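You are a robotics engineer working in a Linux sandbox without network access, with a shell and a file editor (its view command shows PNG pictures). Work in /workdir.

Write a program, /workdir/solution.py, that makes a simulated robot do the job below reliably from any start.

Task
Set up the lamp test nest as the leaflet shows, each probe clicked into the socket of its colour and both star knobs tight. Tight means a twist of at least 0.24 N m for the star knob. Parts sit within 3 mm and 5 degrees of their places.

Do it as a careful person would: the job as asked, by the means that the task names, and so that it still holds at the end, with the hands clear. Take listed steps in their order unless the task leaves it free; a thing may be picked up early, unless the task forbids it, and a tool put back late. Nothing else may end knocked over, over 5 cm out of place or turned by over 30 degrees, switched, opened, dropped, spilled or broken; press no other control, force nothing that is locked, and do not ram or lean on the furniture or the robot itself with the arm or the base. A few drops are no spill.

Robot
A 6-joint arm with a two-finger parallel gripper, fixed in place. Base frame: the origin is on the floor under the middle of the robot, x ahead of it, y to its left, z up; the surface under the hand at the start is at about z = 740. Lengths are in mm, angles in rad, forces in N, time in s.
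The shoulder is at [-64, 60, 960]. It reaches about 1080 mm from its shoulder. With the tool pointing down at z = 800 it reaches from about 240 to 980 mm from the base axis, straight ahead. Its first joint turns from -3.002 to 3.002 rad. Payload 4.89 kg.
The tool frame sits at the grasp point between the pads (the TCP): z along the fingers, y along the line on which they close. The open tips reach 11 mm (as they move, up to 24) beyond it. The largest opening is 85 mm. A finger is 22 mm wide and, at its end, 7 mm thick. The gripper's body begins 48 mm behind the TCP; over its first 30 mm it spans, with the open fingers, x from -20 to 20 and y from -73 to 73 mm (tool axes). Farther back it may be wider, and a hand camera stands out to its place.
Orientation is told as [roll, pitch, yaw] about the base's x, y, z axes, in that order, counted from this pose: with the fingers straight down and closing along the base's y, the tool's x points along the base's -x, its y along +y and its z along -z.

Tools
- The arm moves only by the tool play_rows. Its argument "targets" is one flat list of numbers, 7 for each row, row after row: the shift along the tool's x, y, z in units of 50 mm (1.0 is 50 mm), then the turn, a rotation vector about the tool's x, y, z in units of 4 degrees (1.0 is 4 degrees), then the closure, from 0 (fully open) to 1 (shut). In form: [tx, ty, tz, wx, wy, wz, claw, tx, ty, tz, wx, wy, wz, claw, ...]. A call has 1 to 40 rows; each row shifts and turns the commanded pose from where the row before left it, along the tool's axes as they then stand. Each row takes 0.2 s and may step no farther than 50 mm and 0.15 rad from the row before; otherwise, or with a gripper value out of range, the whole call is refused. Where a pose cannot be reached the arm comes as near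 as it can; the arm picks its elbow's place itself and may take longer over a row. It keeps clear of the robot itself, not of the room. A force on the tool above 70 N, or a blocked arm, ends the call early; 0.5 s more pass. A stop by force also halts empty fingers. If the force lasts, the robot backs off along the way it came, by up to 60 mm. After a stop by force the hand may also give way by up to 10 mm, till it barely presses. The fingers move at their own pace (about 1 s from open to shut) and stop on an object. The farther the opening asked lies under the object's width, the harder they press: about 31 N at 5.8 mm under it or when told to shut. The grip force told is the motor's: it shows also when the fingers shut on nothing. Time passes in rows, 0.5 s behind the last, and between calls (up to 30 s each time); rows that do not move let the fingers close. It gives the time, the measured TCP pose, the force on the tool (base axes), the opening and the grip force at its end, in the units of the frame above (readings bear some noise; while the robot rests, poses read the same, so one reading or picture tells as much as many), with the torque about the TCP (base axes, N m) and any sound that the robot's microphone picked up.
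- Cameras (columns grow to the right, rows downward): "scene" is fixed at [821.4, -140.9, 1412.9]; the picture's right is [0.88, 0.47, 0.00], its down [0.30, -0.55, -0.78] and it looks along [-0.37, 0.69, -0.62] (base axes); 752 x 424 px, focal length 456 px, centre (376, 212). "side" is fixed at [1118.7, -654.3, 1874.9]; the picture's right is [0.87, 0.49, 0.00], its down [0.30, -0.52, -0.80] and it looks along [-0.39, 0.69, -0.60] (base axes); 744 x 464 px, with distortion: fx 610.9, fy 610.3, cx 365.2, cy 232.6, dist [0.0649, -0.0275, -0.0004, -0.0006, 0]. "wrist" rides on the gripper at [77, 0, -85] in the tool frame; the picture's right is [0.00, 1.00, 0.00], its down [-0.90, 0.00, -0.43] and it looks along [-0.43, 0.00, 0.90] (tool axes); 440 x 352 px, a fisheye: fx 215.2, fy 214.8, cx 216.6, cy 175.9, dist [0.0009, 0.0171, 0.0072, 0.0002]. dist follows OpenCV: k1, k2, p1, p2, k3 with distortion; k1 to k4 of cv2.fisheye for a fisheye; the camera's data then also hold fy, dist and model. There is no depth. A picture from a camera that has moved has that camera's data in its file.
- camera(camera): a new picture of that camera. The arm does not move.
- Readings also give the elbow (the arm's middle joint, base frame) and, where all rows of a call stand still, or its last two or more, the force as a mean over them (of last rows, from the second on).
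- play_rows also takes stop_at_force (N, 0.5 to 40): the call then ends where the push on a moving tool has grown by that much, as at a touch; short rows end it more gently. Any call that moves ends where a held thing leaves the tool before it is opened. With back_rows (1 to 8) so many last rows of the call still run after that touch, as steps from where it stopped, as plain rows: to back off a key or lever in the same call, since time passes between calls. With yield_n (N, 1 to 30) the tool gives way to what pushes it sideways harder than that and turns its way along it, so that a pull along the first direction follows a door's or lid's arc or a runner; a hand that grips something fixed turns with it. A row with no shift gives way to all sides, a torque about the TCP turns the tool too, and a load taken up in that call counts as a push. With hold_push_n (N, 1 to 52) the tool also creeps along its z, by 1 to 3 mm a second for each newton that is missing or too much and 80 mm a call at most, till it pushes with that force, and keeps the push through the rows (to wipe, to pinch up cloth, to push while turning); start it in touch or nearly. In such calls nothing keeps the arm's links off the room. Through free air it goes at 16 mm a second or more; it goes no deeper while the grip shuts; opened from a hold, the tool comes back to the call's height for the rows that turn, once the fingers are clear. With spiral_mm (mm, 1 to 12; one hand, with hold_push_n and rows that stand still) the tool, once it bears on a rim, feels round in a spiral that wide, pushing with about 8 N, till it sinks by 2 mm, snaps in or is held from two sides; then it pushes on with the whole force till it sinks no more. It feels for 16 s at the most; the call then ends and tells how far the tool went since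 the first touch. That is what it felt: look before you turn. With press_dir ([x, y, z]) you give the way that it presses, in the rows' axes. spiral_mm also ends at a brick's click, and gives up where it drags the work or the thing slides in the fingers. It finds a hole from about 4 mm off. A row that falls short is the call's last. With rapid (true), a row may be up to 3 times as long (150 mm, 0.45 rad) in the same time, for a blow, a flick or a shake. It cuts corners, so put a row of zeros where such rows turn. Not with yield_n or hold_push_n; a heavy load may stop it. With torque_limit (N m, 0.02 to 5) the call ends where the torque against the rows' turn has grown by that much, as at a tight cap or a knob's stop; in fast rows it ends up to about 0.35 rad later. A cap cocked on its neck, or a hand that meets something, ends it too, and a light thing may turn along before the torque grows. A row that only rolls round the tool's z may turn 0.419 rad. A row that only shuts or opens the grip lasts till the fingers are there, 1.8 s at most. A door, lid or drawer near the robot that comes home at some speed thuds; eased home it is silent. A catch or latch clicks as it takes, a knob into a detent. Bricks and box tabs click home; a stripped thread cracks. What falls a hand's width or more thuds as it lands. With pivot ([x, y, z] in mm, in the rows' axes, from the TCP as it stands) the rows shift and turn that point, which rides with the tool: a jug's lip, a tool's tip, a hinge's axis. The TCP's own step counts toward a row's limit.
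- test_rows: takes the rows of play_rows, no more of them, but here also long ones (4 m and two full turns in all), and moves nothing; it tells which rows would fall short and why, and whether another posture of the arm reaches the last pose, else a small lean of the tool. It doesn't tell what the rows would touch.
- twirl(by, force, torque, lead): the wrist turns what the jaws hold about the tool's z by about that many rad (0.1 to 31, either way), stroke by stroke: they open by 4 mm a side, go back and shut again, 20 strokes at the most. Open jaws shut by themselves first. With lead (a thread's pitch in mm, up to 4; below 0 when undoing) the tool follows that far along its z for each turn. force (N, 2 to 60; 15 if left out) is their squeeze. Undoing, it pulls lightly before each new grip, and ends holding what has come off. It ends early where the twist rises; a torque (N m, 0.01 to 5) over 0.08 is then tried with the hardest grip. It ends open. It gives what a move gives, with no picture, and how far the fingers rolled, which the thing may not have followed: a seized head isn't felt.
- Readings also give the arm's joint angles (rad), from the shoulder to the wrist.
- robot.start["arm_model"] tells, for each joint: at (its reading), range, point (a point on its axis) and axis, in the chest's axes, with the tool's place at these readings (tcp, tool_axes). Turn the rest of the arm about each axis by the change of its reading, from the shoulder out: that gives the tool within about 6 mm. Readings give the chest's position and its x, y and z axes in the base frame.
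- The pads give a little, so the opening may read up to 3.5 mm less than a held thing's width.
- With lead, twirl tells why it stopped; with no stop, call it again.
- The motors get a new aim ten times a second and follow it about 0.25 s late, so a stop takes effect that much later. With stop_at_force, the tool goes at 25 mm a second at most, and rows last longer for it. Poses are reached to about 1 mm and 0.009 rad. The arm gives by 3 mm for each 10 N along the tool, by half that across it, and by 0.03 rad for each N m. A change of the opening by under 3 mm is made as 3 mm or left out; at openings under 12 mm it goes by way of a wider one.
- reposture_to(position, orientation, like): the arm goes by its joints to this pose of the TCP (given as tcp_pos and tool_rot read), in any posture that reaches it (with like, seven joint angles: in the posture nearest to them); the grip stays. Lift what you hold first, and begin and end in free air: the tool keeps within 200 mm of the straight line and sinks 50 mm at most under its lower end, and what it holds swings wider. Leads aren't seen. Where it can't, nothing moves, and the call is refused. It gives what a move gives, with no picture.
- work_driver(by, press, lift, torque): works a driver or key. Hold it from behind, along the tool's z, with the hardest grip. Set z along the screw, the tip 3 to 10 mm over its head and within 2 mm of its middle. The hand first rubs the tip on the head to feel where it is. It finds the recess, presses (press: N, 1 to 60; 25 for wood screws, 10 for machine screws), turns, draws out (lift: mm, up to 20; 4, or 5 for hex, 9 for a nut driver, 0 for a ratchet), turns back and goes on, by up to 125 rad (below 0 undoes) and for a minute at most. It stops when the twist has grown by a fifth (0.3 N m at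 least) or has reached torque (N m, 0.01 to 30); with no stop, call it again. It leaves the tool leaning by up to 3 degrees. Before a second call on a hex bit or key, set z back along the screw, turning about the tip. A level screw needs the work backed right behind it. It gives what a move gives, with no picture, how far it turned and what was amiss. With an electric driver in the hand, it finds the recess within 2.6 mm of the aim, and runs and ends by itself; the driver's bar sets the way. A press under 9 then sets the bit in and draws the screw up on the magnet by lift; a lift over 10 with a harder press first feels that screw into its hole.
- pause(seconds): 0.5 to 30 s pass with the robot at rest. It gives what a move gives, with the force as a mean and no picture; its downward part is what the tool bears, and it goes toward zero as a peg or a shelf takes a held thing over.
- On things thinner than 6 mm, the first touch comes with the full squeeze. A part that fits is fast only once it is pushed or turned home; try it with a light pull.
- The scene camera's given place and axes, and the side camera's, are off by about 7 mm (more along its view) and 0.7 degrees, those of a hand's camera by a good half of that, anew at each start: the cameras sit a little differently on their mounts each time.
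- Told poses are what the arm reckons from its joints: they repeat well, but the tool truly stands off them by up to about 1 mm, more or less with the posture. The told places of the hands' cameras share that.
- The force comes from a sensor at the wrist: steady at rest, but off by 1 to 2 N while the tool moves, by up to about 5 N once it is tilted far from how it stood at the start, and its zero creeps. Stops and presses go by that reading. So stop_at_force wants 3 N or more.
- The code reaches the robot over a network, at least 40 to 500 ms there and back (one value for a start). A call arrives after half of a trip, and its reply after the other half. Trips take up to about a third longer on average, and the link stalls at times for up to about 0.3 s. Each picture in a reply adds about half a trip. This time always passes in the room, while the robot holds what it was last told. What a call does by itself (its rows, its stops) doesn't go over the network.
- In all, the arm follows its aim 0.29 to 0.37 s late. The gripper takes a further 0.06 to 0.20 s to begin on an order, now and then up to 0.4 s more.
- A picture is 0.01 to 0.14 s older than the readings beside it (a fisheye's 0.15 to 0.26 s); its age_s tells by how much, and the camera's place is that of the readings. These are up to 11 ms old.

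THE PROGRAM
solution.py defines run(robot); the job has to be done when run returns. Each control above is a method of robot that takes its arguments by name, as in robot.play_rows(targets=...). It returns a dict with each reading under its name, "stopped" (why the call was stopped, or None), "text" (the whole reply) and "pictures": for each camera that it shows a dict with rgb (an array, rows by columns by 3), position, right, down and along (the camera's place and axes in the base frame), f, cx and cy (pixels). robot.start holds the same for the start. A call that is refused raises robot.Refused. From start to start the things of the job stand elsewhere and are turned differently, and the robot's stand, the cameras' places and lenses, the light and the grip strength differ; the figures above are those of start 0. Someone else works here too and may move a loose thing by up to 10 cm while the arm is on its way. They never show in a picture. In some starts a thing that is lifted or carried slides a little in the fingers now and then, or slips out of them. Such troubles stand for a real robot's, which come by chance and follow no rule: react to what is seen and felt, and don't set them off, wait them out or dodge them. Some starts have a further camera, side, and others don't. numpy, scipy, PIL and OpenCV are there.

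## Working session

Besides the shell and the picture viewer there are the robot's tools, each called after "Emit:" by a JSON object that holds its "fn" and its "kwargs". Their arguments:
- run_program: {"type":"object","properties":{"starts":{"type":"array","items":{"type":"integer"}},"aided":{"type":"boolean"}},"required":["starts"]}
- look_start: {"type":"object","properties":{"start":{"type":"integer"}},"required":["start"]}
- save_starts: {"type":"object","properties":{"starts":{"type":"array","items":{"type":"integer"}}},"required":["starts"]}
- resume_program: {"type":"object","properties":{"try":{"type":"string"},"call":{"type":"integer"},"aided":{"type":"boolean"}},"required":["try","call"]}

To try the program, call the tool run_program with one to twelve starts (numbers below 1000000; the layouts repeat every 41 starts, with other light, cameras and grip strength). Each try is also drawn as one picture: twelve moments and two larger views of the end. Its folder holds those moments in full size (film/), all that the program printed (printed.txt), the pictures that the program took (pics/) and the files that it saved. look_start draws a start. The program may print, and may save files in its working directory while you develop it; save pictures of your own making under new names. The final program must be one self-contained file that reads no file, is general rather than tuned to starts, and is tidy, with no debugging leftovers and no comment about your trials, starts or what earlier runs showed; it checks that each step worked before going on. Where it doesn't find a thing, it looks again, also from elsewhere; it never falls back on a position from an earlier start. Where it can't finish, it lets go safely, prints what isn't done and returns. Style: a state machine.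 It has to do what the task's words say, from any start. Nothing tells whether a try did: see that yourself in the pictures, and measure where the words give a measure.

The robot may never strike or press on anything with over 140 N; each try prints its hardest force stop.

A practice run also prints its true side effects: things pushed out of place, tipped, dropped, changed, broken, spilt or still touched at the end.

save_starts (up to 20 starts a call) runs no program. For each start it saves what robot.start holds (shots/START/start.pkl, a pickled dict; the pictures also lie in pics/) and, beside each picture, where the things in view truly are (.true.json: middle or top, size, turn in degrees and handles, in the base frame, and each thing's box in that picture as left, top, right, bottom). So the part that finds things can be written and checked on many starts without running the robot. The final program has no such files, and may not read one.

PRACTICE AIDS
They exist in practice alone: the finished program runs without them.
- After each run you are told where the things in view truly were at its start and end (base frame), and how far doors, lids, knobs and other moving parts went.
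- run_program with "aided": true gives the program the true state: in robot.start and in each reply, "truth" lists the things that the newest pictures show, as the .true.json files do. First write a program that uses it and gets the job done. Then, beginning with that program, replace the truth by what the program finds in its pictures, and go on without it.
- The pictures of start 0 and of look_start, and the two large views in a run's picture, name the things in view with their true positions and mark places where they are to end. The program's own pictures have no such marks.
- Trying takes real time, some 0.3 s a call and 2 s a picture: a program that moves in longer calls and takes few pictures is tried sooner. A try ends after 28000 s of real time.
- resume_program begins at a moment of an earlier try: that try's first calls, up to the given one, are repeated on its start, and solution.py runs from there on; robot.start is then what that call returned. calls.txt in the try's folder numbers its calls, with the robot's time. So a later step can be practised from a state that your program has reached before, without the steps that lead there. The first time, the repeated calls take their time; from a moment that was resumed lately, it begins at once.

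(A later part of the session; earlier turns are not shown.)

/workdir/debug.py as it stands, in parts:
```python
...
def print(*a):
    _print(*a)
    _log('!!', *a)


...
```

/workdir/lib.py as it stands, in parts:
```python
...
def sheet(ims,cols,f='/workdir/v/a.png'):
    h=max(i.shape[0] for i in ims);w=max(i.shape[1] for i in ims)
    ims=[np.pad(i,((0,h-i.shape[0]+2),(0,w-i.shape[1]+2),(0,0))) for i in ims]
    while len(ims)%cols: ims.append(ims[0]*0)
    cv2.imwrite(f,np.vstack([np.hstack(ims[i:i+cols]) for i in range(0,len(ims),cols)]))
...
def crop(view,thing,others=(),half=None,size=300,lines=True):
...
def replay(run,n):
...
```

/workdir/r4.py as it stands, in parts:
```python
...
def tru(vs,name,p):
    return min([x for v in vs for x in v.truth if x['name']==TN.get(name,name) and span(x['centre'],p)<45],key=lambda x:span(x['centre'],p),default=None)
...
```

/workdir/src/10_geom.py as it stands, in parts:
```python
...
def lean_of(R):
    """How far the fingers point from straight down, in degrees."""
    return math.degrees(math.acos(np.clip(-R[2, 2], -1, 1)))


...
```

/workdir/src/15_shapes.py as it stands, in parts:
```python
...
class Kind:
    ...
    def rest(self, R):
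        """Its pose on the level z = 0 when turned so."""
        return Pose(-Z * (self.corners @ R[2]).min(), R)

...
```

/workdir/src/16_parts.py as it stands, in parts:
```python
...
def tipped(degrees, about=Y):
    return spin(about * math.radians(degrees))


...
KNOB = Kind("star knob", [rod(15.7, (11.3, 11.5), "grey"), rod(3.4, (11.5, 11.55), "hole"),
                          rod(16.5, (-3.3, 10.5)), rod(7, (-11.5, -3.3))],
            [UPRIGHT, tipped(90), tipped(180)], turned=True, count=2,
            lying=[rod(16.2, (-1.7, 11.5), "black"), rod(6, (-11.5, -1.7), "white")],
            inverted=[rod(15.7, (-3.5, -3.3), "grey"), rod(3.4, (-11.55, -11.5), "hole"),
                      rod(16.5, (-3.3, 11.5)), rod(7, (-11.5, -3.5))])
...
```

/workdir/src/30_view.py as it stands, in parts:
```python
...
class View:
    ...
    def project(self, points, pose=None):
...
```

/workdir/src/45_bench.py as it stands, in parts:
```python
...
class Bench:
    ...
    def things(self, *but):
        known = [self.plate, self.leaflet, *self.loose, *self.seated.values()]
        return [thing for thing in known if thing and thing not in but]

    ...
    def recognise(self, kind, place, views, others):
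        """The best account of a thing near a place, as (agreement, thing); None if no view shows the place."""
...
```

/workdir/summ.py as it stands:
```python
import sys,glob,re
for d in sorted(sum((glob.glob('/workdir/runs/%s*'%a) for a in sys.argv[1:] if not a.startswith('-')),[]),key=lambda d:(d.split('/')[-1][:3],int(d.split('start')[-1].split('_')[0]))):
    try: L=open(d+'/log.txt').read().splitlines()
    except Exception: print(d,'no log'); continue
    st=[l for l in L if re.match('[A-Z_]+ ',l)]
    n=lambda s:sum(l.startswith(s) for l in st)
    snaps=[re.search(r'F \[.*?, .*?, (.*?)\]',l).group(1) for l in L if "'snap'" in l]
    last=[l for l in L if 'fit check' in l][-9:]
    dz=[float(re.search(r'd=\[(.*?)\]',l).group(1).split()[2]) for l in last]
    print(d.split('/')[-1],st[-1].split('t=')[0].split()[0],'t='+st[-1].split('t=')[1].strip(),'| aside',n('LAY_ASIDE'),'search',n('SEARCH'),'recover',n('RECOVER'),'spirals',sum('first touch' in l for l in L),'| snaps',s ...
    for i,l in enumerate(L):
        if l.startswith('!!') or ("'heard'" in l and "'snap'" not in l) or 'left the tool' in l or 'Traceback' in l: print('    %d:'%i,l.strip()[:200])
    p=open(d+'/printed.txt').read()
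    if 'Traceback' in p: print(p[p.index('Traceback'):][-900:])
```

Emit:
{"fn": "run_program", "kwargs": {"starts": [1066,1067,1068,1069,1100,1101,1102,1103,1104,1105,1106,1087], "aided": true}}

```text
start 1066: the program ran to its end; ended at 925 s after 301 calls; force stops 0; side effects: none; picture: runs/022_start1066/film.png
truly, at the start (base frame, mm): rest post middle [526.0, 678.0, 759.0], turned -70.0 degrees; nest jaw middle [734.0, 274.0, 765.0], turned -139.0 degrees; rest post middle [477.0, 731.0, 759.0], turned 6.0 degrees; nest jaw middle [673.0, 572.0, 765.0], turned 136.0 degrees; blue test probe middle [232.0, 847.0, 747.0], turned 19.0 degrees; yellow test probe middle [255.0, 914.0, 747.0], turned -133.0 degrees; green test probe middle [581.0, 621.0, 747.0], turned 125.0 degrees; star knob middle [397.0, 347.0, 751.0], turned 18.0 degrees; star knob middle [762.0, 438.0, 751.0], turned 2.0 degrees; probe rack middle [336.0, 753.0, 752.0], turned -45.0 degrees; post rack middle [272.0, 817.0, 752.0], turned -45.0 degrees
truly, at the end (base frame, mm): rest post middle [441.0, 586.0, 776.0], turned -25.0 degrees; nest jaw middle [579.0, 481.0, 781.0], turned 135.0 degrees; rest post middle [515.0, 512.0, 776.0], turned 36.0 degrees; nest jaw middle [410.0, 651.0, 781.0], turned -45.0 degrees; blue test probe middle [491.0, 610.0, 778.0], turned -139.0 degrees; yellow test probe middle [515.0, 585.0, 778.0], turned -147.0 degrees; green test probe middle [539.0, 562.0, 778.0], turned -147.0 degrees; star knob middle [396.0, 665.0, 779.0], turned 70.0 degrees; star knob middle [594.0, 467.0, 779.0], turned 32.0 degrees; probe rack middle [336.0, 753.0, 752.0], turned -45.0 degrees; leaflet middle [711.0, 757.0, 873.0], turned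 -41.0 degrees; post rack middle [272.0, 817.0, 752.0], turned -45.0 degrees
The nest is set up.

start 1067: the program ran to its end; ended at 973 s after 303 calls; force stops 0; side effects: none; picture: runs/022_start1067/film.png
truly, at the start (base frame, mm): rest post middle [209.0, 817.0, 759.0], turned -53.0 degrees; nest jaw middle [685.0, 265.0, 765.0], turned 156.0 degrees; rest post middle [462.0, 727.0, 759.0], turned 96.0 degrees; nest jaw middle [808.0, 432.0, 765.0], turned -15.0 degrees; blue test probe middle [306.0, 526.0, 747.0], turned -134.0 degrees; yellow test probe middle [330.0, 591.0, 752.0], turned 150.0 degrees; green test probe middle [309.0, 830.0, 747.0], turned -125.0 degrees; star knob middle [765.0, 282.0, 751.0], turned -44.0 degrees; star knob middle [642.0, 543.0, 751.0], turned -109.0 degrees
truly, at the end (base frame, mm): rest post middle [515.0, 441.0, 776.0], turned -23.0 degrees; nest jaw middle [410.0, 580.0, 781.0], turned -45.0 degrees; rest post middle [441.0, 515.0, 776.0], turned 142.0 degrees; nest jaw middle [580.0, 410.0, 781.0], turned 135.0 degrees; blue test probe middle [491.0, 539.0, 778.0], turned -143.0 degrees; yellow test probe middle [515.0, 515.0, 778.0], turned -137.0 degrees; green test probe middle [539.0, 491.0, 778.0], turned -143.0 degrees; star knob middle [594.0, 396.0, 779.0], turned -24.0 degrees; star knob middle [396.0, 594.0, 779.0], turned -71.0 degrees; probe rack middle [336.0, 682.0, 752.0], turned -45.0 degrees; leaflet middle [696.0, 728.0, 873.0], turned -37.0 degrees; post rack middle [272.0, 746.0, 752.0], turned -45.0 degrees
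The nest is set up.

start 1068: the program ran to its end; ended at 1000 s after 348 calls; force stops 0; side effects: none; picture: runs/022_start1068/film.png
truly, at the start (base frame, mm): rest post middle [592.0, 661.0, 759.0], turned -131.0 degrees; nest jaw middle [521.0, 343.0, 765.0], turned -62.0 degrees; rest post middle [547.0, 600.0, 759.0], turned 76.0 degrees; nest jaw middle [674.0, 83.0, 765.0], turned 175.0 degrees; blue test probe middle [342.0, 569.0, 747.0], turned -110.0 degrees; yellow test probe middle [412.0, 756.0, 747.0], turned -159.0 degrees; green test probe middle [324.0, 606.0, 747.0], turned 141.0 degrees; star knob middle [824.0, 364.0, 751.0], turned 156.0 degrees; star knob middle [1028.0, 212.0, 751.0], turned -162.0 degrees; post rack middle [414.0, 675.0, 752.0], turned -45.0 degrees; probe rack middle [477.0, 612.0, 752.0], turned -45.0 degrees
truly, at the end (base frame, mm): rest post middle [656.0, 371.0, 776.0], turned -115.0 degrees; nest jaw middle [551.0, 509.0, 781.0], turned -45.0 degrees; rest post middle [583.0, 444.0, 776.0], turned -25.0 degrees; nest jaw middle [722.0, 339.0, 781.0], turned 135.0 degrees; blue test probe middle [632.0, 468.0, 778.0], turned -143.0 degrees; yellow test probe middle [656.0, 444.0, 778.0], turned -140.0 degrees; green test probe middle [680.0, 420.0, 778.0], turned -137.0 degrees; star knob middle [537.0, 523.0, 779.0], turned 180.0 degrees; star knob middle [735.0, 325.0, 779.0], turned -153.0 degrees; probe rack middle [477.0, 612.0, 752.0], turned -45.0 degrees; leaflet middle [810.0, 670.0, 873.0], turned -36.0 degrees; post rack middle [414.0, 675.0, 752.0], turned -45.0 degrees
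Setback in bring: the arm was stopped on its way: stopped in row 12: the held thing left the tool; the commanded pose is now the measured one
Setback in plan: there is no way to take the rest post
Setback in bring: the arm was stopped on its way: stopped in row 9: the held thing left the tool; the commanded pose is now the measured one
The nest is set up.

start 1069: the program ran to its end; ended at 1107 s after 321 calls; force stops 0; side effects: none; picture: runs/022_start1069/film.png
truly, at the start (base frame, mm): rest post middle [357.0, 807.0, 759.0], turned 88.0 degrees; nest jaw middle [888.0, 296.0, 765.0], turned -106.0 degrees; rest post middle [382.0, 659.0, 759.0], turned 121.0 degrees; nest jaw middle [797.0, 170.0, 765.0], turned -101.0 degrees; blue test probe middle [498.0, 774.0, 747.0], turned 123.0 degrees; yellow test probe middle [452.0, 584.0, 747.0], turned 18.0 degrees; green test probe middle [540.0, 413.0, 747.0], turned -74.0 degrees; star knob middle [724.0, 523.0, 751.0], turned 64.0 degrees; star knob middle [959.0, 349.0, 751.0], turned 72.0 degrees; probe rack middle [451.0, 644.0, 752.0], turned -48.0 degrees
truly, at the end (base frame, mm): rest post middle [621.0, 406.0, 776.0], turned 118.0 degrees; nest jaw middle [516.0, 545.0, 781.0], turned -45.0 degrees; rest post middle [547.0, 480.0, 776.0], turned 151.0 degrees; nest jaw middle [686.0, 375.0, 781.0], turned 135.0 degrees; blue test probe middle [597.0, 503.0, 778.0], turned -156.0 degrees; yellow test probe middle [621.0, 479.0, 779.0], turned 131.0 degrees; green test probe middle [645.0, 455.0, 778.0], turned -146.0 degrees; star knob middle [502.0, 559.0, 779.0], turned 102.0 degrees; star knob middle [700.0, 361.0, 779.0], turned 81.0 degrees; probe rack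 middle [451.0, 644.0, 752.0], turned -48.0 degrees; leaflet middle [818.0, 661.0, 873.0], turned -53.0 degrees; post rack middle [378.0, 711.0, 752.0], turned -45.0 degrees
The nest is set up.

start 1100: the program ran to its end; ended at 1108 s after 348 calls; force stops 0; side effects: none; picture: runs/022_start1100/film.png
truly, at the start (base frame, mm): rest post middle [271.0, 705.0, 759.0], turned 158.0 degrees; nest jaw middle [505.0, 258.0, 765.0], turned 145.0 degrees; rest post middle [259.0, 658.0, 759.0], turned 62.0 degrees; nest jaw middle [732.0, 435.0, 765.0], turned -109.0 degrees; blue test probe middle [292.0, 590.0, 747.0], turned -146.0 degrees; yellow test probe middle [467.0, 593.0, 751.0], turned 139.0 degrees; green test probe middle [464.0, 717.0, 747.0], turned -167.0 degrees; star knob middle [776.0, 254.0, 751.0], turned 122.0 degrees; star knob middle [796.0, 82.0, 751.0], turned 56.0 degrees; probe rack middle [407.0, 612.0, 752.0], turned -45.0 degrees; post rack middle [343.0, 675.0, 752.0], turned -45.0 degrees
truly, at the end (base frame, mm): rest post middle [586.0, 371.0, 776.0], turned -172.0 degrees; nest jaw middle [481.0, 509.0, 781.0], turned -45.0 degrees; rest post middle [512.0, 444.0, 776.0], turned 91.0 degrees; nest jaw middle [651.0, 339.0, 781.0], turned 135.0 degrees; blue test probe middle [561.0, 468.0, 778.0], turned 85.0 degrees; yellow test probe middle [585.0, 444.0, 778.0], turned -161.0 degrees; green test probe middle [610.0, 420.0, 778.0], turned -146.0 degrees; star knob middle [467.0, 523.0, 779.0], turned 159.0 degrees; star knob middle [665.0, 325.0, 779.0], turned 56.0 degrees; probe rack middle [407.0, 612.0, 752.0], turned -45.0 degrees; leaflet middle [699.0, 725.0, 873.0], turned -39.0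 degrees; post rack middle [343.0, 675.0, 752.0], turned -45.0 degrees
Setback in pick: the blue probe is no longer where it was
The blue probe is not where it was.
Setback in bring: the arm was stopped on its way: stopped in row 21: the held thing left the tool; the commanded pose is now the measured one
The nest is set up.

start 1101: the program ran to its end; ended at 959 s after 297 calls; force stops 0; side effects: none; picture: runs/022_start1101/film.png
truly, at the start (base frame, mm): rest post middle [219.0, 665.0, 759.0], turned -59.0 degrees; nest jaw middle [548.0, 178.0, 765.0], turned -93.0 degrees; rest post middle [248.0, 735.0, 759.0], turned -160.0 degrees; nest jaw middle [784.0, 268.0, 765.0], turned -84.0 degrees; blue test probe middle [650.0, 456.0, 751.0], turned 41.0 degrees; yellow test probe middle [351.0, 677.0, 747.0], turned 126.0 degrees; green test probe middle [291.0, 577.0, 747.0], turned 100.0 degrees; star knob middle [798.0, 508.0, 751.0], turned 114.0 degrees; star knob middle [475.0, 310.0, 751.0], turned -48.0 degrees; post rack middle [308.0, 711.0, 752.0], turned -45.0 degrees; probe rack middle [370.0, 651.0, 752.0], turned -53.0 degrees
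truly, at the end (base frame, mm): rest post middle [477.0, 479.0, 776.0], turned -29.0 degrees; nest jaw middle [446.0, 545.0, 781.0], turned -45.0 degrees; rest post middle [550.0, 406.0, 776.0], turned -130.0 degrees; nest jaw middle [615.0, 374.0, 781.0], turned 135.0 degrees; blue test probe middle [526.0, 503.0, 778.0], turned -138.0 degrees; yellow test probe middle [550.0, 479.0, 778.0], turned -93.0 degrees; green test probe middle [574.0, 455.0, 778.0], turned -150.0 degrees; star knob middle [629.0, 361.0, 779.0], turned 48.0 degrees; star knob middle [431.0, 559.0, 779.0], turned -13.0 degrees; probe rack middle [370.0, 651.0, 752.0], turned -53.0 degrees; leaflet middle [653.0, 755.0, 873.0], turned -44.0 degrees; post rack middle [308.0, 711.0, 752.0], turned -45.0 degrees
The nest is set up.

start 1102: the program ran to its end; ended at 1065 s after 335 calls; force stops 0; side effects: none; picture: runs/022_start1102/film.png
truly, at the start (base frame, mm): rest post middle [401.0, 458.0, 750.0], turned 136.0 degrees; nest jaw middle [762.0, 353.0, 765.0], turned 118.0 degrees; rest post middle [350.0, 466.0, 759.0], turned 74.0 degrees; nest jaw middle [671.0, 222.0, 765.0], turned -174.0 degrees; blue test probe middle [475.0, 637.0, 747.0], turned 0.0 degrees; yellow test probe middle [235.0, 809.0, 747.0], turned -168.0 degrees; green test probe middle [434.0, 686.0, 747.0], turned 148.0 degrees; star knob middle [837.0, 514.0, 751.0], turned -88.0 degrees; star knob middle [592.0, 521.0, 751.0], turned -75.0 degrees
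truly, at the end (base frame, mm): rest post middle [441.0, 515.0, 776.0], turned 12.0 degrees; nest jaw middle [410.0, 580.0, 781.0], turned -45.0 degrees; rest post middle [515.0, 441.0, 776.0], turned 105.0 degrees; nest jaw middle [580.0, 411.0, 781.0], turned 135.0 degrees; blue test probe middle [491.0, 539.0, 778.0], turned -144.0 degrees; yellow test probe middle [515.0, 515.0, 778.0], turned -143.0 degrees; green test probe middle [539.0, 491.0, 778.0], turned -148.0 degrees; star knob middle [594.0, 396.0, 779.0], turned -6.0 degrees; star knob middle [396.0, 594.0, 779.0], turned -70.0 degrees; probe rack middle [336.0, 682.0, 752.0], turned -45.0 degrees; leaflet middle [634.0, 753.0, 873.0], turned -32.0 degrees; post rack middle [272.0, 746.0, 752.0], turned -45.0 degrees
The nest is set up.

start 1103: the program ran to its end; ended at 1179 s after 531 calls; force stops 0; side effects: none; picture: runs/022_start1103/film.png
truly, at the start (base frame, mm): rest post middle [253.0, 820.0, 759.0], turned -102.0 degrees; nest jaw middle [699.0, 428.0, 765.0], turned -89.0 degrees; rest post middle [317.0, 809.0, 759.0], turned 73.0 degrees; nest jaw middle [654.0, 305.0, 765.0], turned 64.0 degrees; blue test probe middle [263.0, 607.0, 747.0], turned -1.0 degrees; yellow test probe middle [166.0, 744.0, 747.0], turned 76.0 degrees; green test probe middle [447.0, 667.0, 747.0], turned 16.0 degrees; star knob middle [718.0, 123.0, 751.0], turned 174.0 degrees; star knob middle [583.0, 554.0, 751.0], turned 50.0 degrees
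truly, at the end (base frame, mm): rest post middle [514.0, 441.0, 776.0], turned -73.0 degrees; nest jaw middle [410.0, 579.0, 781.0], turned -45.0 degrees; rest post middle [441.0, 515.0, 776.0], turned 119.0 degrees; nest jaw middle [580.0, 410.0, 781.0], turned 135.0 degrees; blue test probe middle [491.0, 539.0, 778.0], turned -144.0 degrees; yellow test probe middle [515.0, 515.0, 778.0], turned 30.0 degrees; green test probe middle [539.0, 491.0, 778.0], turned -154.0 degrees; star knob middle [396.0, 594.0, 779.0], turned -151.0 degrees; star knob middle [197.0, 538.0, 754.0], turned -16.0 degrees; probe rack middle [336.0, 682.0, 752.0], turned -45.0 degrees
Setback in bring: the arm was stopped on its way: stopped in row 5: the held thing left the tool; the commanded pose is now the measured one
Setback in bring: the arm was stopped on its way: stopped in row 5: the held thing left the tool; the commanded pose is now the measured one
The star knob is not where it was.
The star knob is not where it was.
Setback in lay_aside: the arm was stopped on its way: stopped in row 17: the held thing left the tool; the commanded pose is now the measured one
Setback in lay_aside: the arm was stopped on its way: stopped in row 5: the held thing left the tool; the commanded pose is now the measured one
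The star knob is not where it was.
The star knob is not where it was.
The star knob is not where it was.
The star knob is not where it was.
The star knob is not where it was.
Not done: the star knob at -140 mm along the plate
Not done: the star knob at +140 mm along the plate

start 1104: the program ran to its end; ended at 956 s after 308 calls; force stops 0; side effects: none; picture: runs/022_start1104/film.png
truly, at the start (base frame, mm): rest post middle [168.0, 721.0, 759.0], turned -53.0 degrees; nest jaw middle [291.0, 395.0, 765.0], turned 114.0 degrees; rest post middle [234.0, 721.0, 759.0], turned -35.0 degrees; nest jaw middle [452.0, 318.0, 765.0], turned -42.0 degrees; blue test probe middle [320.0, 799.0, 747.0], turned 164.0 degrees; yellow test probe middle [361.0, 750.0, 747.0], turned 42.0 degrees; green test probe middle [381.0, 640.0, 753.0], turned 28.0 degrees; star knob middle [581.0, 330.0, 751.0], turned 168.0 degrees; star knob middle [530.0, 520.0, 751.0], turned 133.0 degrees; probe rack middle [265.0, 682.0, 752.0], turned -45.0 degrees
truly, at the end (base frame, mm): rest post middle [444.0, 441.0, 776.0], turned -23.0 degrees; nest jaw middle [340.0, 580.0, 781.0], turned -47.0 degrees; rest post middle [371.0, 515.0, 776.0], turned 11.0 degrees; nest jaw middle [509.0, 410.0, 781.0], turned 135.0 degrees; blue test probe middle [420.0, 539.0, 778.0], turned 122.0 degrees; yellow test probe middle [444.0, 514.0, 778.0], turned -135.0 degrees; green test probe middle [468.0, 491.0, 778.0], turned -124.0 degrees; star knob middle [523.0, 396.0, 779.0], turned -170.0 degrees; star knob middle [325.0, 594.0, 779.0], turned -176.0 degrees; probe rack middle [265.0, 682.0, 752.0], turned -45.0 degrees; leaflet middle [694.0, 665.0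, 873.0], turned -48.0 degrees; post rack middle [188.0, 784.0, 752.0], turned -35.0 degrees
Setback in pick: the fingers closed to 0.0 mm, not on the blue probe
The blue probe is not where it was.
The nest is set up.

start 1105: the program ran to its end; ended at 1048 s after 304 calls; force stops 0; side effects: none; picture: runs/022_start1105/film.png
truly, at the start (base frame, mm): rest post middle [425.0, 627.0, 759.0], turned 180.0 degrees; nest jaw middle [740.0, 256.0, 765.0], turned 121.0 degrees; rest post middle [478.0, 634.0, 759.0], turned 85.0 degrees; nest jaw middle [661.0, 501.0, 765.0], turned -48.0 degrees; blue test probe middle [539.0, 617.0, 747.0], turned 71.0 degrees; yellow test probe middle [507.0, 381.0, 753.0], turned -146.0 degrees; green test probe middle [270.0, 793.0, 747.0], turned 98.0 degrees; star knob middle [476.0, 285.0, 751.0], turned 156.0 degrees; star knob middle [563.0, 274.0, 751.0], turned 53.0 degrees
truly, at the end (base frame, mm): rest post middle [550.0, 406.0, 776.0], turned 89.0 degrees; nest jaw middle [615.0, 376.0, 781.0], turned 134.0 degrees; rest post middle [477.0, 480.0, 776.0], turned 100.0 degrees; nest jaw middle [445.0, 545.0, 781.0], turned -45.0 degrees; blue test probe middle [526.0, 504.0, 778.0], turned -144.0 degrees; yellow test probe middle [550.0, 480.0, 778.0], turned -137.0 degrees; green test probe middle [574.0, 456.0, 778.0], turned -148.0 degrees; star knob middle [431.0, 559.0, 779.0], turned -164.0 degrees; star knob middle [629.0, 361.0, 779.0], turned 47.0 degrees; probe rack middle [371.0, 647.0, 752.0], turned -45.0 degrees; leaflet middle [669.0, 740.0, 873.0], turned -43.0 degrees; post rack middle [307.0, 711.0, 752.0], turned -45.0 degrees
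Setback in pick: the fingers closed to 0.0 mm, not on the star knob
The star knob is not where it was.
The nest is set up.

start 1106: the program ran to its end; ended at 1090 s after 329 calls; force stops 0; side effects: none; picture: runs/022_start1106/film.png
truly, at the start (base frame, mm): rest post middle [361.0, 484.0, 759.0], turned 87.0 degrees; nest jaw middle [712.0, 446.0, 765.0], turned 64.0 degrees; rest post middle [439.0, 490.0, 759.0], turned 158.0 degrees; nest jaw middle [794.0, 206.0, 765.0], turned -55.0 degrees; blue test probe middle [622.0, 482.0, 747.0], turned 173.0 degrees; yellow test probe middle [465.0, 674.0, 747.0], turned 139.0 degrees; green test probe middle [524.0, 633.0, 747.0], turned -7.0 degrees; star knob middle [518.0, 279.0, 751.0], turned -63.0 degrees; star knob middle [683.0, 182.0, 751.0], turned -141.0 degrees; probe rack middle [448.0, 616.0, 752.0], turned -49.0 degrees; post rack middle [378.0, 640.0, 752.0], turned -45.0 degrees
truly, at the end (base frame, mm): rest post middle [621.0, 335.0, 776.0], turned 102.0 degrees; nest jaw middle [516.0, 474.0, 781.0], turned -45.0 degrees; rest post middle [547.0, 409.0, 776.0], turned 8.0 degrees; nest jaw middle [686.0, 305.0, 781.0], turned 134.0 degrees; blue test probe middle [597.0, 433.0, 778.0], turned 89.0 degrees; yellow test probe middle [621.0, 409.0, 778.0], turned 155.0 degrees; green test probe middle [645.0, 385.0, 778.0], turned -123.0 degrees; star knob middle [502.0, 488.0, 779.0], turned -31.0 degrees; star knob middle [700.0, 290.0, 779.0], turned -130.0 degrees; probe rack middle [448.0, 616.0, 752.0], turned -49.0 degrees; post rack middle [378.0, 640.0, 752.0], turned -45.0 degrees; leaflet middle [878.0, 549.0, 873.0], turned -50.0 degrees
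Setback in pick: the fingers closed to 0.0 mm, not on the blue probe
The blue probe is not where it was.
The nest is set up.

start 1087: the program ran to its end; ended at 974 s after 322 calls; force stops 0; side effects: none; picture: runs/022_start1087/film.png
truly, at the start (base frame, mm): rest post middle [130.0, 641.0, 759.0], turned -30.0 degrees; nest jaw middle [701.0, 191.0, 765.0], turned -29.0 degrees; rest post middle [470.0, 615.0, 759.0], turned -78.0 degrees; nest jaw middle [713.0, 389.0, 765.0], turned -175.0 degrees; blue test probe middle [279.0, 822.0, 747.0], turned 151.0 degrees; yellow test probe middle [347.0, 609.0, 747.0], turned -157.0 degrees; green test probe middle [392.0, 421.0, 747.0], turned -65.0 degrees; star knob middle [824.0, 202.0, 751.0], turned 49.0 degrees; star knob middle [475.0, 272.0, 751.0], turned 44.0 degrees
truly, at the end (base frame, mm): rest post middle [479.0, 406.0, 776.0], turned 0.0 degrees; nest jaw middle [545.0, 375.0, 781.0], turned 135.0 degrees; rest post middle [406.0, 480.0, 776.0], turned -33.0 degrees; nest jaw middle [374.0, 545.0, 781.0], turned -45.0 degrees; blue test probe middle [455.0, 504.0, 778.0], turned -135.0 degrees; yellow test probe middle [479.0, 480.0, 778.0], turned -138.0 degrees; green test probe middle [503.0, 456.0, 778.0], turned -123.0 degrees; star knob middle [558.0, 361.0, 779.0], turned 69.0 degrees; star knob middle [360.0, 559.0, 779.0], turned 81.0 degrees; probe rack middle [300.0, 647.0, 752.0], turned -45.0 degrees; leaflet middle [684.0, 667.0, 873.0], turned -42.0 degrees; post rack middle [237.0, 711.0, 752.0], turned -45.0 degrees
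Setback in pick: the fingers closed to 0.0 mm, not on the star knob
The star knob is not where it was.
The nest is set up.
```

```bash
cd /workdir; python3 summ.py 022 | cut -c1-220; awk '/PICK star knob/{c++} c>=2' runs/022_start1103/log.txt | cut -c1-200 | head -150
```

```text
022_start1066 FINISH t=921 cpu=40 wall=699 | aside 2 search 0 recover 0 spirals 2 | snaps ['22.4', '23.3', '21.2'] | dz [-0.3, -0.6, -1.3, -1.7, -1.3, -1.6, -1.5, -0.0, 0.1]
    330: !! The nest is set up.
022_start1067 FINISH t=968 cpu=37 wall=736 | aside 2 search 0 recover 0 spirals 4 | snaps ['12.6', '25.0', '14.5'] | dz [0.4, 0.2, -0.8, -0.6, -0.4, -0.9, -1.0, 0.6, 0.7]
    325: !! The nest is set up.
022_start1068 FINISH t=996 cpu=58 wall=771 | aside 2 search 0 recover 3 spirals 5 | snaps ['25.8', '34.4', '10.8'] | dz [0.4, 0.1, -0.9, -0.6, -0.5, -0.9, -0.7, 0.8, 0.3]
    205: r 322.3 [579.8, 454.9, 870.3] F [0.5, -0.1, -0.3] M [0.01, 0.07, -0.02] o 0.0 26.1 stopped in row 12: the held thing left the tool; the commanded pose is {}
    206: !! Setback in bring: the arm was stopped on its way: stopped in row 12: the held thing left the tool; the commanded pose is now the measured one
    220: !! Setback in plan: there is no way to take the rest post
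    361: r 779.6 [712.3, 313.8, 870.6] F [0.1, -0.5, 0.4] M [0.07, -0.02, 0.01] o 0.0 28.1 stopped in row 9: the held thing left the tool; the commanded pose is  {'heard': 'thud'}
    362: !! Setback in bring: the arm was stopped on its way: stopped in row 9: the held thing left the tool; the commanded pose is now the measured one
    400: !! The nest is set up.
022_start1069 FINISH t=1102 cpu=47 wall=807 | aside 3 search 0 recover 0 spirals 4 | snaps ['12.6', '23.0', '28.4'] | dz [-0.3, 0.4, -0.7, -0.7, -0.5, -0.5, -0.7, 1.0, 0.6]
    377: !! The nest is set up.
022_start1087 FINISH t=970 cpu=45 wall=761 | aside 2 search 0 recover 1 spirals 5 | snaps ['25.9', '21.6', '26.1'] | dz [-0.6, -0.1, -1.7, -1.4, -1.2, -1.4, -1.5, 0.3, 0.5]
    324: !! Setback in pick: the fingers closed to 0.0 mm, not on the star knob
    330: !! The star knob is not where it was.
    366: !! The nest is set up.
022_start1100 FINISH t=1103 cpu=50 wall=807 | aside 3 search 0 recover 2 spirals 4 | snaps ['20.0', '17.1', '19.8'] | dz [-0.4, 0.2, -0.4, -0.3, -0.1, -0.3, -0.4, 1.1, 1.0]
    118: !! Setback in pick: the blue probe is no longer where it was
    128: !! The blue probe is not where it was.
    267: r 554.8 [494.2, 410.7, 870.9] F [-1.2, 0.3, 0.5] M [-0.05, -0.2, -0.01] o 0.0 7.7 stopped in row 21: the held thing left the tool; the commanded pose is {}
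    268: !! Setback in bring: the arm was stopped on its way: stopped in row 21: the held thing left the tool; the commanded pose is now the measured one
    383: !! The nest is set up.
022_start1101 FINISH t=954 cpu=39 wall=730 | aside 2 search 0 recover 0 spirals 2 | snaps ['19.6', '22.7', '16.3'] | dz [0.1, 0.2, -0.8, -0.7, -0.3, -0.6, -0.9, 0.7, 0.7]
    324: !! The nest is set up.
022_start1102 FINISH t=1060 cpu=42 wall=777 | aside 4 search 0 recover 0 spirals 5 | snaps ['19.5', '11.8', '29.8'] | dz [-1.5, -0.6, -1.0, -1.1, -0.5, -0.9, -0.8, 0.5, 0.8]
    354: !! The nest is set up.
022_start1103 FINISH t=1174 cpu=76 wall=845 | aside 8 search 8 recover 4 spirals 3 | snaps ['17.0', '19.1', '25.3'] | dz [-1.4, -1.2, -1.7, -1.3, -1.2, -1.3, -1.5, -1.2, -0.6]
    222: r 362.7 [651.3, 425.7, 870.4] F [0.4, 0.5, 0.3] M [-0.05, 0.04, -0.01] o 6.1 1.0 stopped in row 5: the held thing left the tool; the commanded pose is  {}
    223: !! Setback in bring: the arm was stopped on its way: stopped in row 5: the held thing left the tool; the commanded pose is now the measured one
    287: r 467.3 [540.0, 563.9, 871.7] F [0.0, -0.3, -0.5] M [0.06, -0.02, 0.0] o 0.0 27.1 stopped in row 5: the held thing left the tool; the commanded pose is  {}
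    288: !! Setback in bring: the arm was stopped on its way: stopped in row 5: the held thing left the tool; the commanded pose is now the measured one
    302: !! The star knob is not where it was.
    338: !! The star knob is not where it was.
    381: r 853.3 [188.7, 534.2, 871.2] F [2.0, 0.0, 0.9] M [-0.01, 0.28, 0.0] o 0.0 23.0 stopped in row 17: the held thing left the tool; the commanded pose is {'heard': 'thud'}
    382: !! Setback in lay_aside: the arm was stopped on its way: stopped in row 17: the held thing left the tool; the commanded pose is now the measured one
    406: r 926.6 [214.1, 538.1, 871.3] F [-1.9, -0.3, -1.0] M [0.1, -0.09, -0.06] o 0.0 26.9 stopped in row 5: the held thing left the tool; the commanded pose is  {}
    407: !! Setback in lay_aside: the arm was stopped on its way: stopped in row 5: the held thing left the tool; the commanded pose is now the measured one
    428: !! The star knob is not where it was.
    453: !! The star knob is not where it was.
    476: !! The star knob is not where it was.
    493: !! The star knob is not where it was.
    509: !! The star knob is not where it was.
    523: !! Not done: the star knob at -140 mm along the plate
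    524: !! Not done: the star knob at +140 mm along the plate
022_start1104 FINISH t=951 cpu=48 wall=759 | aside 1 search 0 recover 1 spirals 3 | snaps ['34.2', '20.3', '26.2'] | dz [-0.2, 0.4, -1.4, -0.9, -0.6, -1.0, -1.0, 0.6, 0.7]
    120: !! Setback in pick: the fingers closed to 0.0 mm, not on the blue probe
    131: !! The blue probe is not where it was.
    364: !! The nest is set up.
022_start1105 FINISH t=1042 cpu=44 wall=770 | aside 1 search 0 recover 1 spirals 3 | snaps ['24.4', '15.9', '17.9'] | dz [0.0, 0.3, -1.4, -1.1, -0.9, -1.1, -1.3, 0.5, 0.2]
    301: !! Setback in pick: the fingers closed to 0.0 mm, not on the star knob
    309: !! The star knob is not where it was.
    345: !! The nest is set up.
022_start1106 FINISH t=1084 cpu=50 wall=799 | aside 3 search 0 recover 1 spirals 1 | snaps ['12.0', '24.8', '15.1'] | dz [-0.3, 0.1, -1.1, -0.9, -0.8, -0.9, -1.3, 0.7, 0.3]
    119: !! Setback in pick: the fingers closed to 0.0 mm, not on the blue probe
    126: !! The blue probe is not where it was.
    362: !! The nest is set up.
PICK star knob t=489 cpu=40 wall=418 at [717.6 123.3 752.3] tilt 0 | grasp c0.4 lean 0 o48 w34 | put c0.0 lean 0 o48 bring
   fit pick star knob #74 d=[0.7 0.  0. ] rot=[ 0.  -0.  -0.2] agree 0.87 vis 1.00
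   truth pick star knob true-expected [ 0.4 -0.3 -1.3] true-fit [-0.3 -0.4 -1.4] tilt 0 fit 0.0 exp 0.0 yaw 174.0 fit -0.2
BRING star knob t=502 cpu=40 wall=424 
   fit hand star knob #75 d=[-0.2  0.2 -0.2] rot=[-0.2  0.1  0. ] agree 0.77 vis 0.81
   truth hand star knob true-expected [-1.  -0.3 -0.7] true-fit [-0.9 -0.6 -0.4] tilt 0 fit 0.3 exp 0.2 yaw -141.0 fit 44.8
     r 510.7 [397.0, 595.1, 810.7] F [-0.7, -0.1, 0.2] M [0.05, -0.04, 0.0] o 33.6 37.4 stopped in row 8: the force on the tool changed by as much as was aske {}
   fit hand star knob #76 d=[-0.1  0.  -0.5] rot=[-0.1  0.1  0. ] agree 0.80 vis 0.81
   truth hand star knob true-expected [-0.6 -0.3 -0.7] true-fit [-0.6 -0.4 -0.2] tilt 0 fit 0.3 exp 0.3 yaw -142.0 fit 44.9
   short 6.9
DRIVE_HOME star knob t=511 cpu=40 wall=432 
TIGHTEN star knob t=511 cpu=40 wall=432 
     r 680.1 [396.1, 593.9, 805.4] F [0.0, 0.6, 0.2] M [-0.07, 0.0, 0.0] o 50.4 0.1 the twist at the wrist rose to the torque asked for {'fingers rolled': 3.543}
   short 1.6
   twirled 1.6
NOTE_SEATED star knob t=684 cpu=40 wall=535 
CHOOSE star knob t=684 cpu=40 wall=535 
SEARCH star knob t=684 cpu=40 wall=535 
      rated #82 probe rack [(0.82, 1.0), (0.82, 1.0)]
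      rated #82 post rack [(0.8, 1.0), (0.8, 1.0)]
      rated #82 star knob [(0.49, 0.0), (0.44, 0.0), (0.28, 1.0)]
      rated #82 star knob [(0.27, 1.0), (0.17, 0.0), (-0.23, -1.0), (-0.26, 0.0)]
      rated #82 star knob [(-1.05, -0.0)]
      rated #82 star knob [(0.05, 1.0), (-1.12, 0.0), (-1.14, -0.0)]
      rated #82 star knob [(-0.4, 1.0), (-0.6, -0.0), (-0.72, 0.0)]
      rated #82 star knob [(-0.73, -0.0), (-0.77, 0.0), (-0.96, 1.0)]
   found star knob [np.float64(0.49)]
CHOOSE star knob t=703 cpu=43 wall=549 
INSPECT star knob t=703 cpu=43 wall=549 
      rated #84 star knob [(0.29, -0.0), (0.27, 0.0)]
      rated #84 star knob [(0.29, -0.0), (0.23, -0.0)]
!! The star knob is not where it was.
CHOOSE star knob t=711 cpu=43 wall=553 
SEARCH star knob t=711 cpu=43 wall=553 
      rated #90 probe rack [(0.87, 1.0), (0.87, 1.0)]
      rated #90 post rack [(0.8, 1.0), (0.8, 1.0)]
      rated #90 star knob [(0.44, -0.0), (0.44, 0.0), (0.32, 1.0)]
      rated #90 star knob [(0.21, -0.0), (0.2, 1.0), (-0.23, -1.0), (-0.38, 0.0)]
      rated #90 star knob [(0.03, 1.0), (-0.0, 0.0), (-1.09, 0.0)]
      rated #90 star knob [(-0.41, 1.0), (-0.5, -0.0), (-0.65, 0.0)]
      rated #90 star knob [(-0.78, -0.0), (-0.81, -0.0), (-0.97, 1.0)]
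      rated #90 star knob [(-0.72, -0.0), (-1.06, 1.0), (-1.1, 0.0)]
   found star knob [np.float64(0.44)]
CHOOSE star knob t=732 cpu=46 wall=568 
INSPECT star knob t=732 cpu=46 wall=568 
      rated #92 star knob [(0.35, -0.0), (0.32, 0.0)]
PLAN star knob t=740 cpu=46 wall=572 
PICK star knob t=740 cpu=48 wall=575 at [639.  489.7 757.3] tilt 90 | grasp c0.2 lean 0 o48 w34 | put c0.0 lean 0 o48 lay_aside
   fit pick star knob #93 d=[ 0.  -0.6 -0. ] rot=[ 0.  -0.   4.5] agree 0.49 vis 0.93
   truth pick star knob true-expected [ 1.9 -1.  -3.3] true-fit [ 1.9 -0.3 -3.3] tilt 50 fit 90.1 exp 90.1 yaw 162.0 fit -168.9
LAY_ASIDE star knob t=754 cpu=49 wall=581 
     r 761.3 [202.2, 538.6, 774.8] F [0.5, 0.7, -0.1] M [-0.07, 0.05, 0.0] o 33.2 38.6 stopped in row 10: the force on the tool changed by as much as was ask {}
INSPECT star knob t=766 cpu=49 wall=591 
      rated #95 star knob [(0.38, -0.0), (0.34, 0.0)]
PLAN star knob t=771 cpu=49 wall=595 
PICK star knob t=771 cpu=50 wall=597 at [199.3 536.3 757.2] tilt 90 | grasp c1.4 lean 55 o48 w34 | put c0.8 lean 35 o48 lay_aside
   fit pick star knob #96 d=[-0.8  0.9 -0. ] rot=[ 0. -0. -4.] agree 0.32 vis 0.86
   truth pick star knob true-expected [ 1.8 -0.1 -3.2] true-fit [ 2.1 -1.3 -3.2] tilt 54 fit 90.2 exp 90.2 yaw -175.0 fit -159.9
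LAY_ASIDE star knob t=784 cpu=50 wall=604 
     r 793.1 [193.5, 527.9, 767.7] F [0.9, 0.4, 0.4] M [-0.08, 0.11, 0.0] o 33.6 38.0 stopped in row 10: the force on the tool changed by as much as was ask {}
INSPECT star knob t=798 cpu=50 wall=613 
      rated #98 star knob [(0.36, 0.0), (0.27, 0.0)]
PLAN star knob t=804 cpu=50 wall=618 
PICK star knob t=804 cpu=51 wall=619 at [187.2 534.5 757.2] tilt 90 | grasp c1.4 lean 55 o48 w34 | put c0.8 lean 35 o48 lay_aside
   fit pick star knob #99 d=[0.1 1.  0. ] rot=[ 0. -0. -0.] agree 0.51 vis 0.86
   truth pick star knob true-expected [ 8.8  0.1 -3.2] true-fit [ 8.1 -0.6 -3.3] tilt 54 fit 89.8 exp 89.9 yaw -112.0 fit 38.2
LAY_ASIDE star knob t=818 cpu=51 wall=626 
INSPECT star knob t=831 cpu=51 wall=636 
      rated #101 star knob [(0.71, -1.0), (0.46, 1.0), (0.27, -0.0), (0.12, 0.0)]
PLAN star knob t=838 cpu=52 wall=640 
PICK star knob t=838 cpu=52 wall=641 at [195.1 531.  752.2] tilt 180 | grasp c1.4 lean 35 o48 w34 | put c2.3 lean 55 o48 lay_aside
   fit pick star knob #102 d=[ 1.3 -0.7 -0. ] rot=[-0.   0.  -0.1] agree 0.90 vis 0.86
   truth pick star knob true-expected [ 0.   0.1 -1.2] true-fit [ 1.5  0.1 -1.2] tilt 180 fit 179.9 exp 179.9 yaw 44.0 fit -30.1
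LAY_ASIDE star knob t=849 cpu=52 wall=647 
     r 853.3 [188.7, 534.2, 871.2] F [2.0, 0.0, 0.9] M [-0.01, 0.28, 0.0] o 0.0 23.0 stopped in row 17: the held thing left the tool; the commanded pose is {'heard': 'thud'}
!! Setback in lay_aside: the arm was stopped on its way: stopped in row 17: the held thing left the tool; the commanded pose is now the measured one
RECOVER star knob t=853 cpu=52 wall=651 
      rated #104 probe rack [(0.91, 1.0), (0.91, 1.0)]
      rated #104 post rack [(0.84, 1.0), (0.84, 1.0)]
      rated #104 star knob [(0.8, -1.0), (0.69, 1.0)]
      rated #104 star knob [(0.8, -1.0), (0.7, 1.0), (0.43, -0.0)]
      rated #104 star knob [(-0.78, 0.0), (-0.87, 0.0), (-1.27, 1.0)]
      rated #104 star knob [(-0.46, 1.0), (-0.77, 0.0), (-0.79, 0.0)]
   found star knob [np.float64(0.8), np.float64(0.8)]
CHOOSE star knob t=862 cpu=53 wall=656 
INSPECT star knob t=862 cpu=53 wall=656 
      rated #106 star knob [(0.78, -1.0), (0.51, 1.0), (0.24, 0.0), (0.13, 0.0)]
PLAN star knob t=874 cpu=54 wall=663 
PICK star knob t=874 cpu=55 wall=664 at [223.3 537.4 752.3] tilt 180 | grasp c1.4 lean 35 o48 w34 | put c2.3 lean 55 o48 lay_aside
   fit pick star knob #107 d=[-1.9  0.6 -0. ] rot=[-0.   0.   0.8] agree 0.83 vis 0.87
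LAY_ASIDE star knob t=886 cpu=55 wall=670 
     r 896.9 [183.1, 537.3, 768.1] F [4.1, 0.8, 1.7] M [-0.09, 0.46, -0.13] o 32.8 37.6 stopped in row 10: the force on the tool changed by as much as was ask {}
INSPECT star knob t=902 cpu=55 wall=682 
      rated #109 star knob [(0.7, -0.0), (0.36, 0.0), (0.3, 1.0)]
PLAN star knob t=914 cpu=55 wall=688 
PICK star knob t=914 cpu=56 wall=689 at [200.6 537.5 757.1] tilt 90 | grasp c1.4 lean 55 o48 w34 | put c0.8 lean 35 o48 lay_aside
   fit pick star knob #110 d=[0.3 0.9 0. ] rot=[ 0. -0. -0.] agree 0.85 vis 0.86
   truth pick star knob true-expected [-0.6 -0.5 -1.1] true-fit [-0.9 -1.4 -1.1] tilt 90 fit 90.2 exp 90.2 yaw -90.0 fit 179.7
LAY_ASIDE star knob t=925 cpu=56 wall=694 
     r 926.6 [214.1, 538.1, 871.3] F [-1.9, -0.3, -1.0] M [0.1, -0.09, -0.06] o 0.0 26.9 stopped in row 5: the held thing left the tool; the commanded pose is  {}
!! Setback in lay_aside: the arm was stopped on its way: stopped in row 5: the held thing left the tool; the commanded pose is now the measured one
RECOVER star knob t=927 cpu=56 wall=695 
      rated #112 probe rack [(0.9, 1.0), (0.9, 1.0)]
      rated #112 post rack [(0.84, 1.0), (0.84, 1.0)]
      rated #112 star knob [(0.28, 1.0), (-0.23, -1.0), (-0.49, 0.0), (-0.57, 0.0)]
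CHOOSE star knob t=935 cpu=56 wall=701 
SEARCH star knob t=935 cpu=56 wall=701 
      rated #118 probe rack [(0.8, 1.0), (0.8, 1.0)]
      rated #118 post rack [(0.8, 1.0), (0.8, 1.0)]
      rated #118 star knob [(0.5, -0.0), (0.29, 0.0)]
      rated #118 star knob [(0.09, 1.0), (-0.04, -0.0), (-0.91, 0.0)]
      rated #118 star knob [(-1.04, -0.0)]
      rated #118 star knob [(-0.43, 1.0), (-0.57, -0.0), (-0.62, 0.0)]
      rated #118 star knob [(-0.75, -0.0), (-0.78, -0.0), (-0.96, 1.0)]
      rated #118 star knob [(-1.18, -0.0), (-1.23, -0.0)]
      rated #118 star knob [(-0.96, 1.0), (-1.04, -0.0), (-1.16, -0.0)]
   found star knob [np.float64(0.5)]
CHOOSE star knob t=955 cpu=59 wall=717 
INSPECT star knob t=955 cpu=59 wall=717 
      rated #120 star knob [(0.32, -0.0), (0.23, 0.0)]
      rated #120 star knob [(0.33, -0.0), (0.18, -0.0)]
!! The star knob is not where it was.
CHOOSE star knob t=966 cpu=59 wall=722 
SEARCH star knob t=966 cpu=59 wall=722 
      rated #126 probe rack [(0.85, 1.0), (0.85, 1.0)]
      rated #126 post rack [(0.79, 1.0), (0.79, 1.0)]
      rated #126 star knob [(0.5, -0.0), (0.29, 0.0)]
      rated #126 star knob [(0.2, 1.0), (0.17, -0.0), (-0.12, 0.0), (-0.23, -1.0)]
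      rated #126 star knob [(-1.03, -0.0)]
      rated #126 star knob [(0.07, 1.0), (-0.08, 0.0), (-0.23, -1.0), (-1.11, 0.0)]
      rated #126 star knob [(-0.37, 1.0), (-0.62, -0.0), (-0.66, -0.0)]
      rated #126 star knob [(-0.77, -0.0), (-0.8, 0.0), (-0.99, 1.0)]
   found star knob [np.float64(0.5)]
CHOOSE star knob t=990 cpu=62 wall=737 
INSPECT star knob t=990 cpu=62 wall=737 
      rated #128 probe rack [(0.38, 1.0), (0.38, 1.0)]
      rated #128 star knob [(0.35, -0.0), (0.33, 1.0), (0.31, 0.0)]
PLAN star knob t=1000 cpu=62 wall=743 
PICK star knob t=1000 cpu=63 wall=744 at [280.1 546.  757. ] tilt 90 | grasp c1.3 lean 45 o48 w34 | put c1.3 lean 45 o48 lay_aside
   fit pick star knob #129 d=[-0.7  1.5 -0. ] rot=[ 0.  -0.  -7.8] agree 0.31 vis 0.88
   truth pick star knob true-expected [ 0.9 -0.  -3. ] true-fit [ 1.5 -1.5 -3. ] tilt 50 fit 90.1 exp 90.2 yaw -67.0 fit 174.2
LAY_ASIDE star knob t=1014 cpu=64 wall=751 
     r 1024.0 [192.6, 526.2, 764.2] F [1.8, 0.3, 1.7] M [-0.14, 0.23, 0.09] o 35.3 37.7 stopped in row 10: the force on the tool changed by as much as was ask {}
INSPECT star knob t=1029 cpu=64 wall=759 
      rated #131 star knob [(0.28, 0.0), (0.22, -0.0)]
      rated #131 star knob [(0.28, -0.0), (0.24, -0.0)]
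!! The star knob is not where it was.
CHOOSE star knob t=1037 cpu=64 wall=764 
SEARCH star knob t=1037 cpu=64 wall=764 
      rated #137 probe rack [(0.82, 1.0), (0.82, 1.0)]
```

```bash
cd /workdir; sed -n 505,524p runs/022_start1103/log.txt | cut -c1-150; cat > r3.py <<'E'
from r4 import *
run='022_start1103'
ims=[]
base=KNOB.rests
for n in (84,92,95,98,120,128,131):
    v,b,h=replay(run,n); v0=replay(run,n-1)[0]; vs=[v0,v]
    t=min([t for t in b.loose if t.kind is KNOB],key=lambda t:np.linalg.norm((v.project(t.pose.p)[0]+v0.project(t.pose.p)[0])/2-[216,140]))
    x=tru(vs,'star knob',t.pose.p)
    KNOB.rests=base+[KNOB.rest(tipped(52))]
    r=b.recognise(KNOB,t.pose.p,vs,b.things(t)); print(n,x and (x['tilt'],x['centre']-r[1].pose.p),r[0],180-lean_of(r[1].pose.R))
    for w in vs: ims+=[crop(w,r[1],size=180,lines=False),crop(w,r[1],size=180)]
sheet(ims,8)
E
python3 r3.py
```

```text
   found star knob [np.float64(0.43)]
CHOOSE star knob t=1148 cpu=73 wall=830 
INSPECT star knob t=1148 cpu=73 wall=830 
      rated #158 star knob [(0.26, -0.0), (0.18, 0.0)]
      rated #158 star knob [(0.25, -0.0), (0.16, -0.0)]
!! The star knob is not where it was.
CHOOSE star knob t=1155 cpu=74 wall=833 
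SEARCH star knob t=1155 cpu=74 wall=833 
      rated #164 probe rack [(0.85, 1.0), (0.85, 1.0)]
      rated #164 post rack [(0.8, 1.0), (0.8, 1.0)]
      rated #164 star knob [(0.47, 0.0), (0.33, 1.0), (0.33, -0.0)]
      rated #164 star knob [(0.3, 1.0), (0.26, 0.0), (-0.23, -1.0), (-0.47, 0.0)]
      rated #164 star knob [(-1.03, -0.0)]
      rated #164 star knob [(-0.33, 1.0), (-0.65, -0.0), (-0.67, -0.0)]
      rated #164 star knob [(-0.77, -0.0), (-0.8, 0.0), (-0.96, 1.0)]
      rated #164 star knob [(-0.85, 0.0), (-0.97, 1.0), (-1.03, -0.0)]
   found star knob [np.float64(0.47)]
CHOOSE star knob t=1174 cpu=76 wall=845 
FINISH star knob t=1174 cpu=76 wall=845 
!! Not done: the star knob at -140 mm along the plate
84 (50, array([ 2.23, -1.34, -3.2 ])) 0.29182176807485516 90.0338887895988
92 (50, array([ 1.96, -0.73, -3.29])) 0.3515960626446541 90.14571359389198
95 (54, array([ 1.66,  0.66, -3.24])) 0.3781567978311941 90.2382549822175
98 (54, array([ 6.84,  5.46, -3.25])) 0.3592447757465002 89.85725288764695
120 (50, array([ 1.68, -0.88, -3.08])) 0.31970649517000993 90.06841517275063
128 (50, array([ 0.86,  0.02, -3.03])) 0.3494708207044179 90.15122879668294
131 (50, array([-3.25, -0.49, -3.17])) 0.27617749787252255 89.99060616291783
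```

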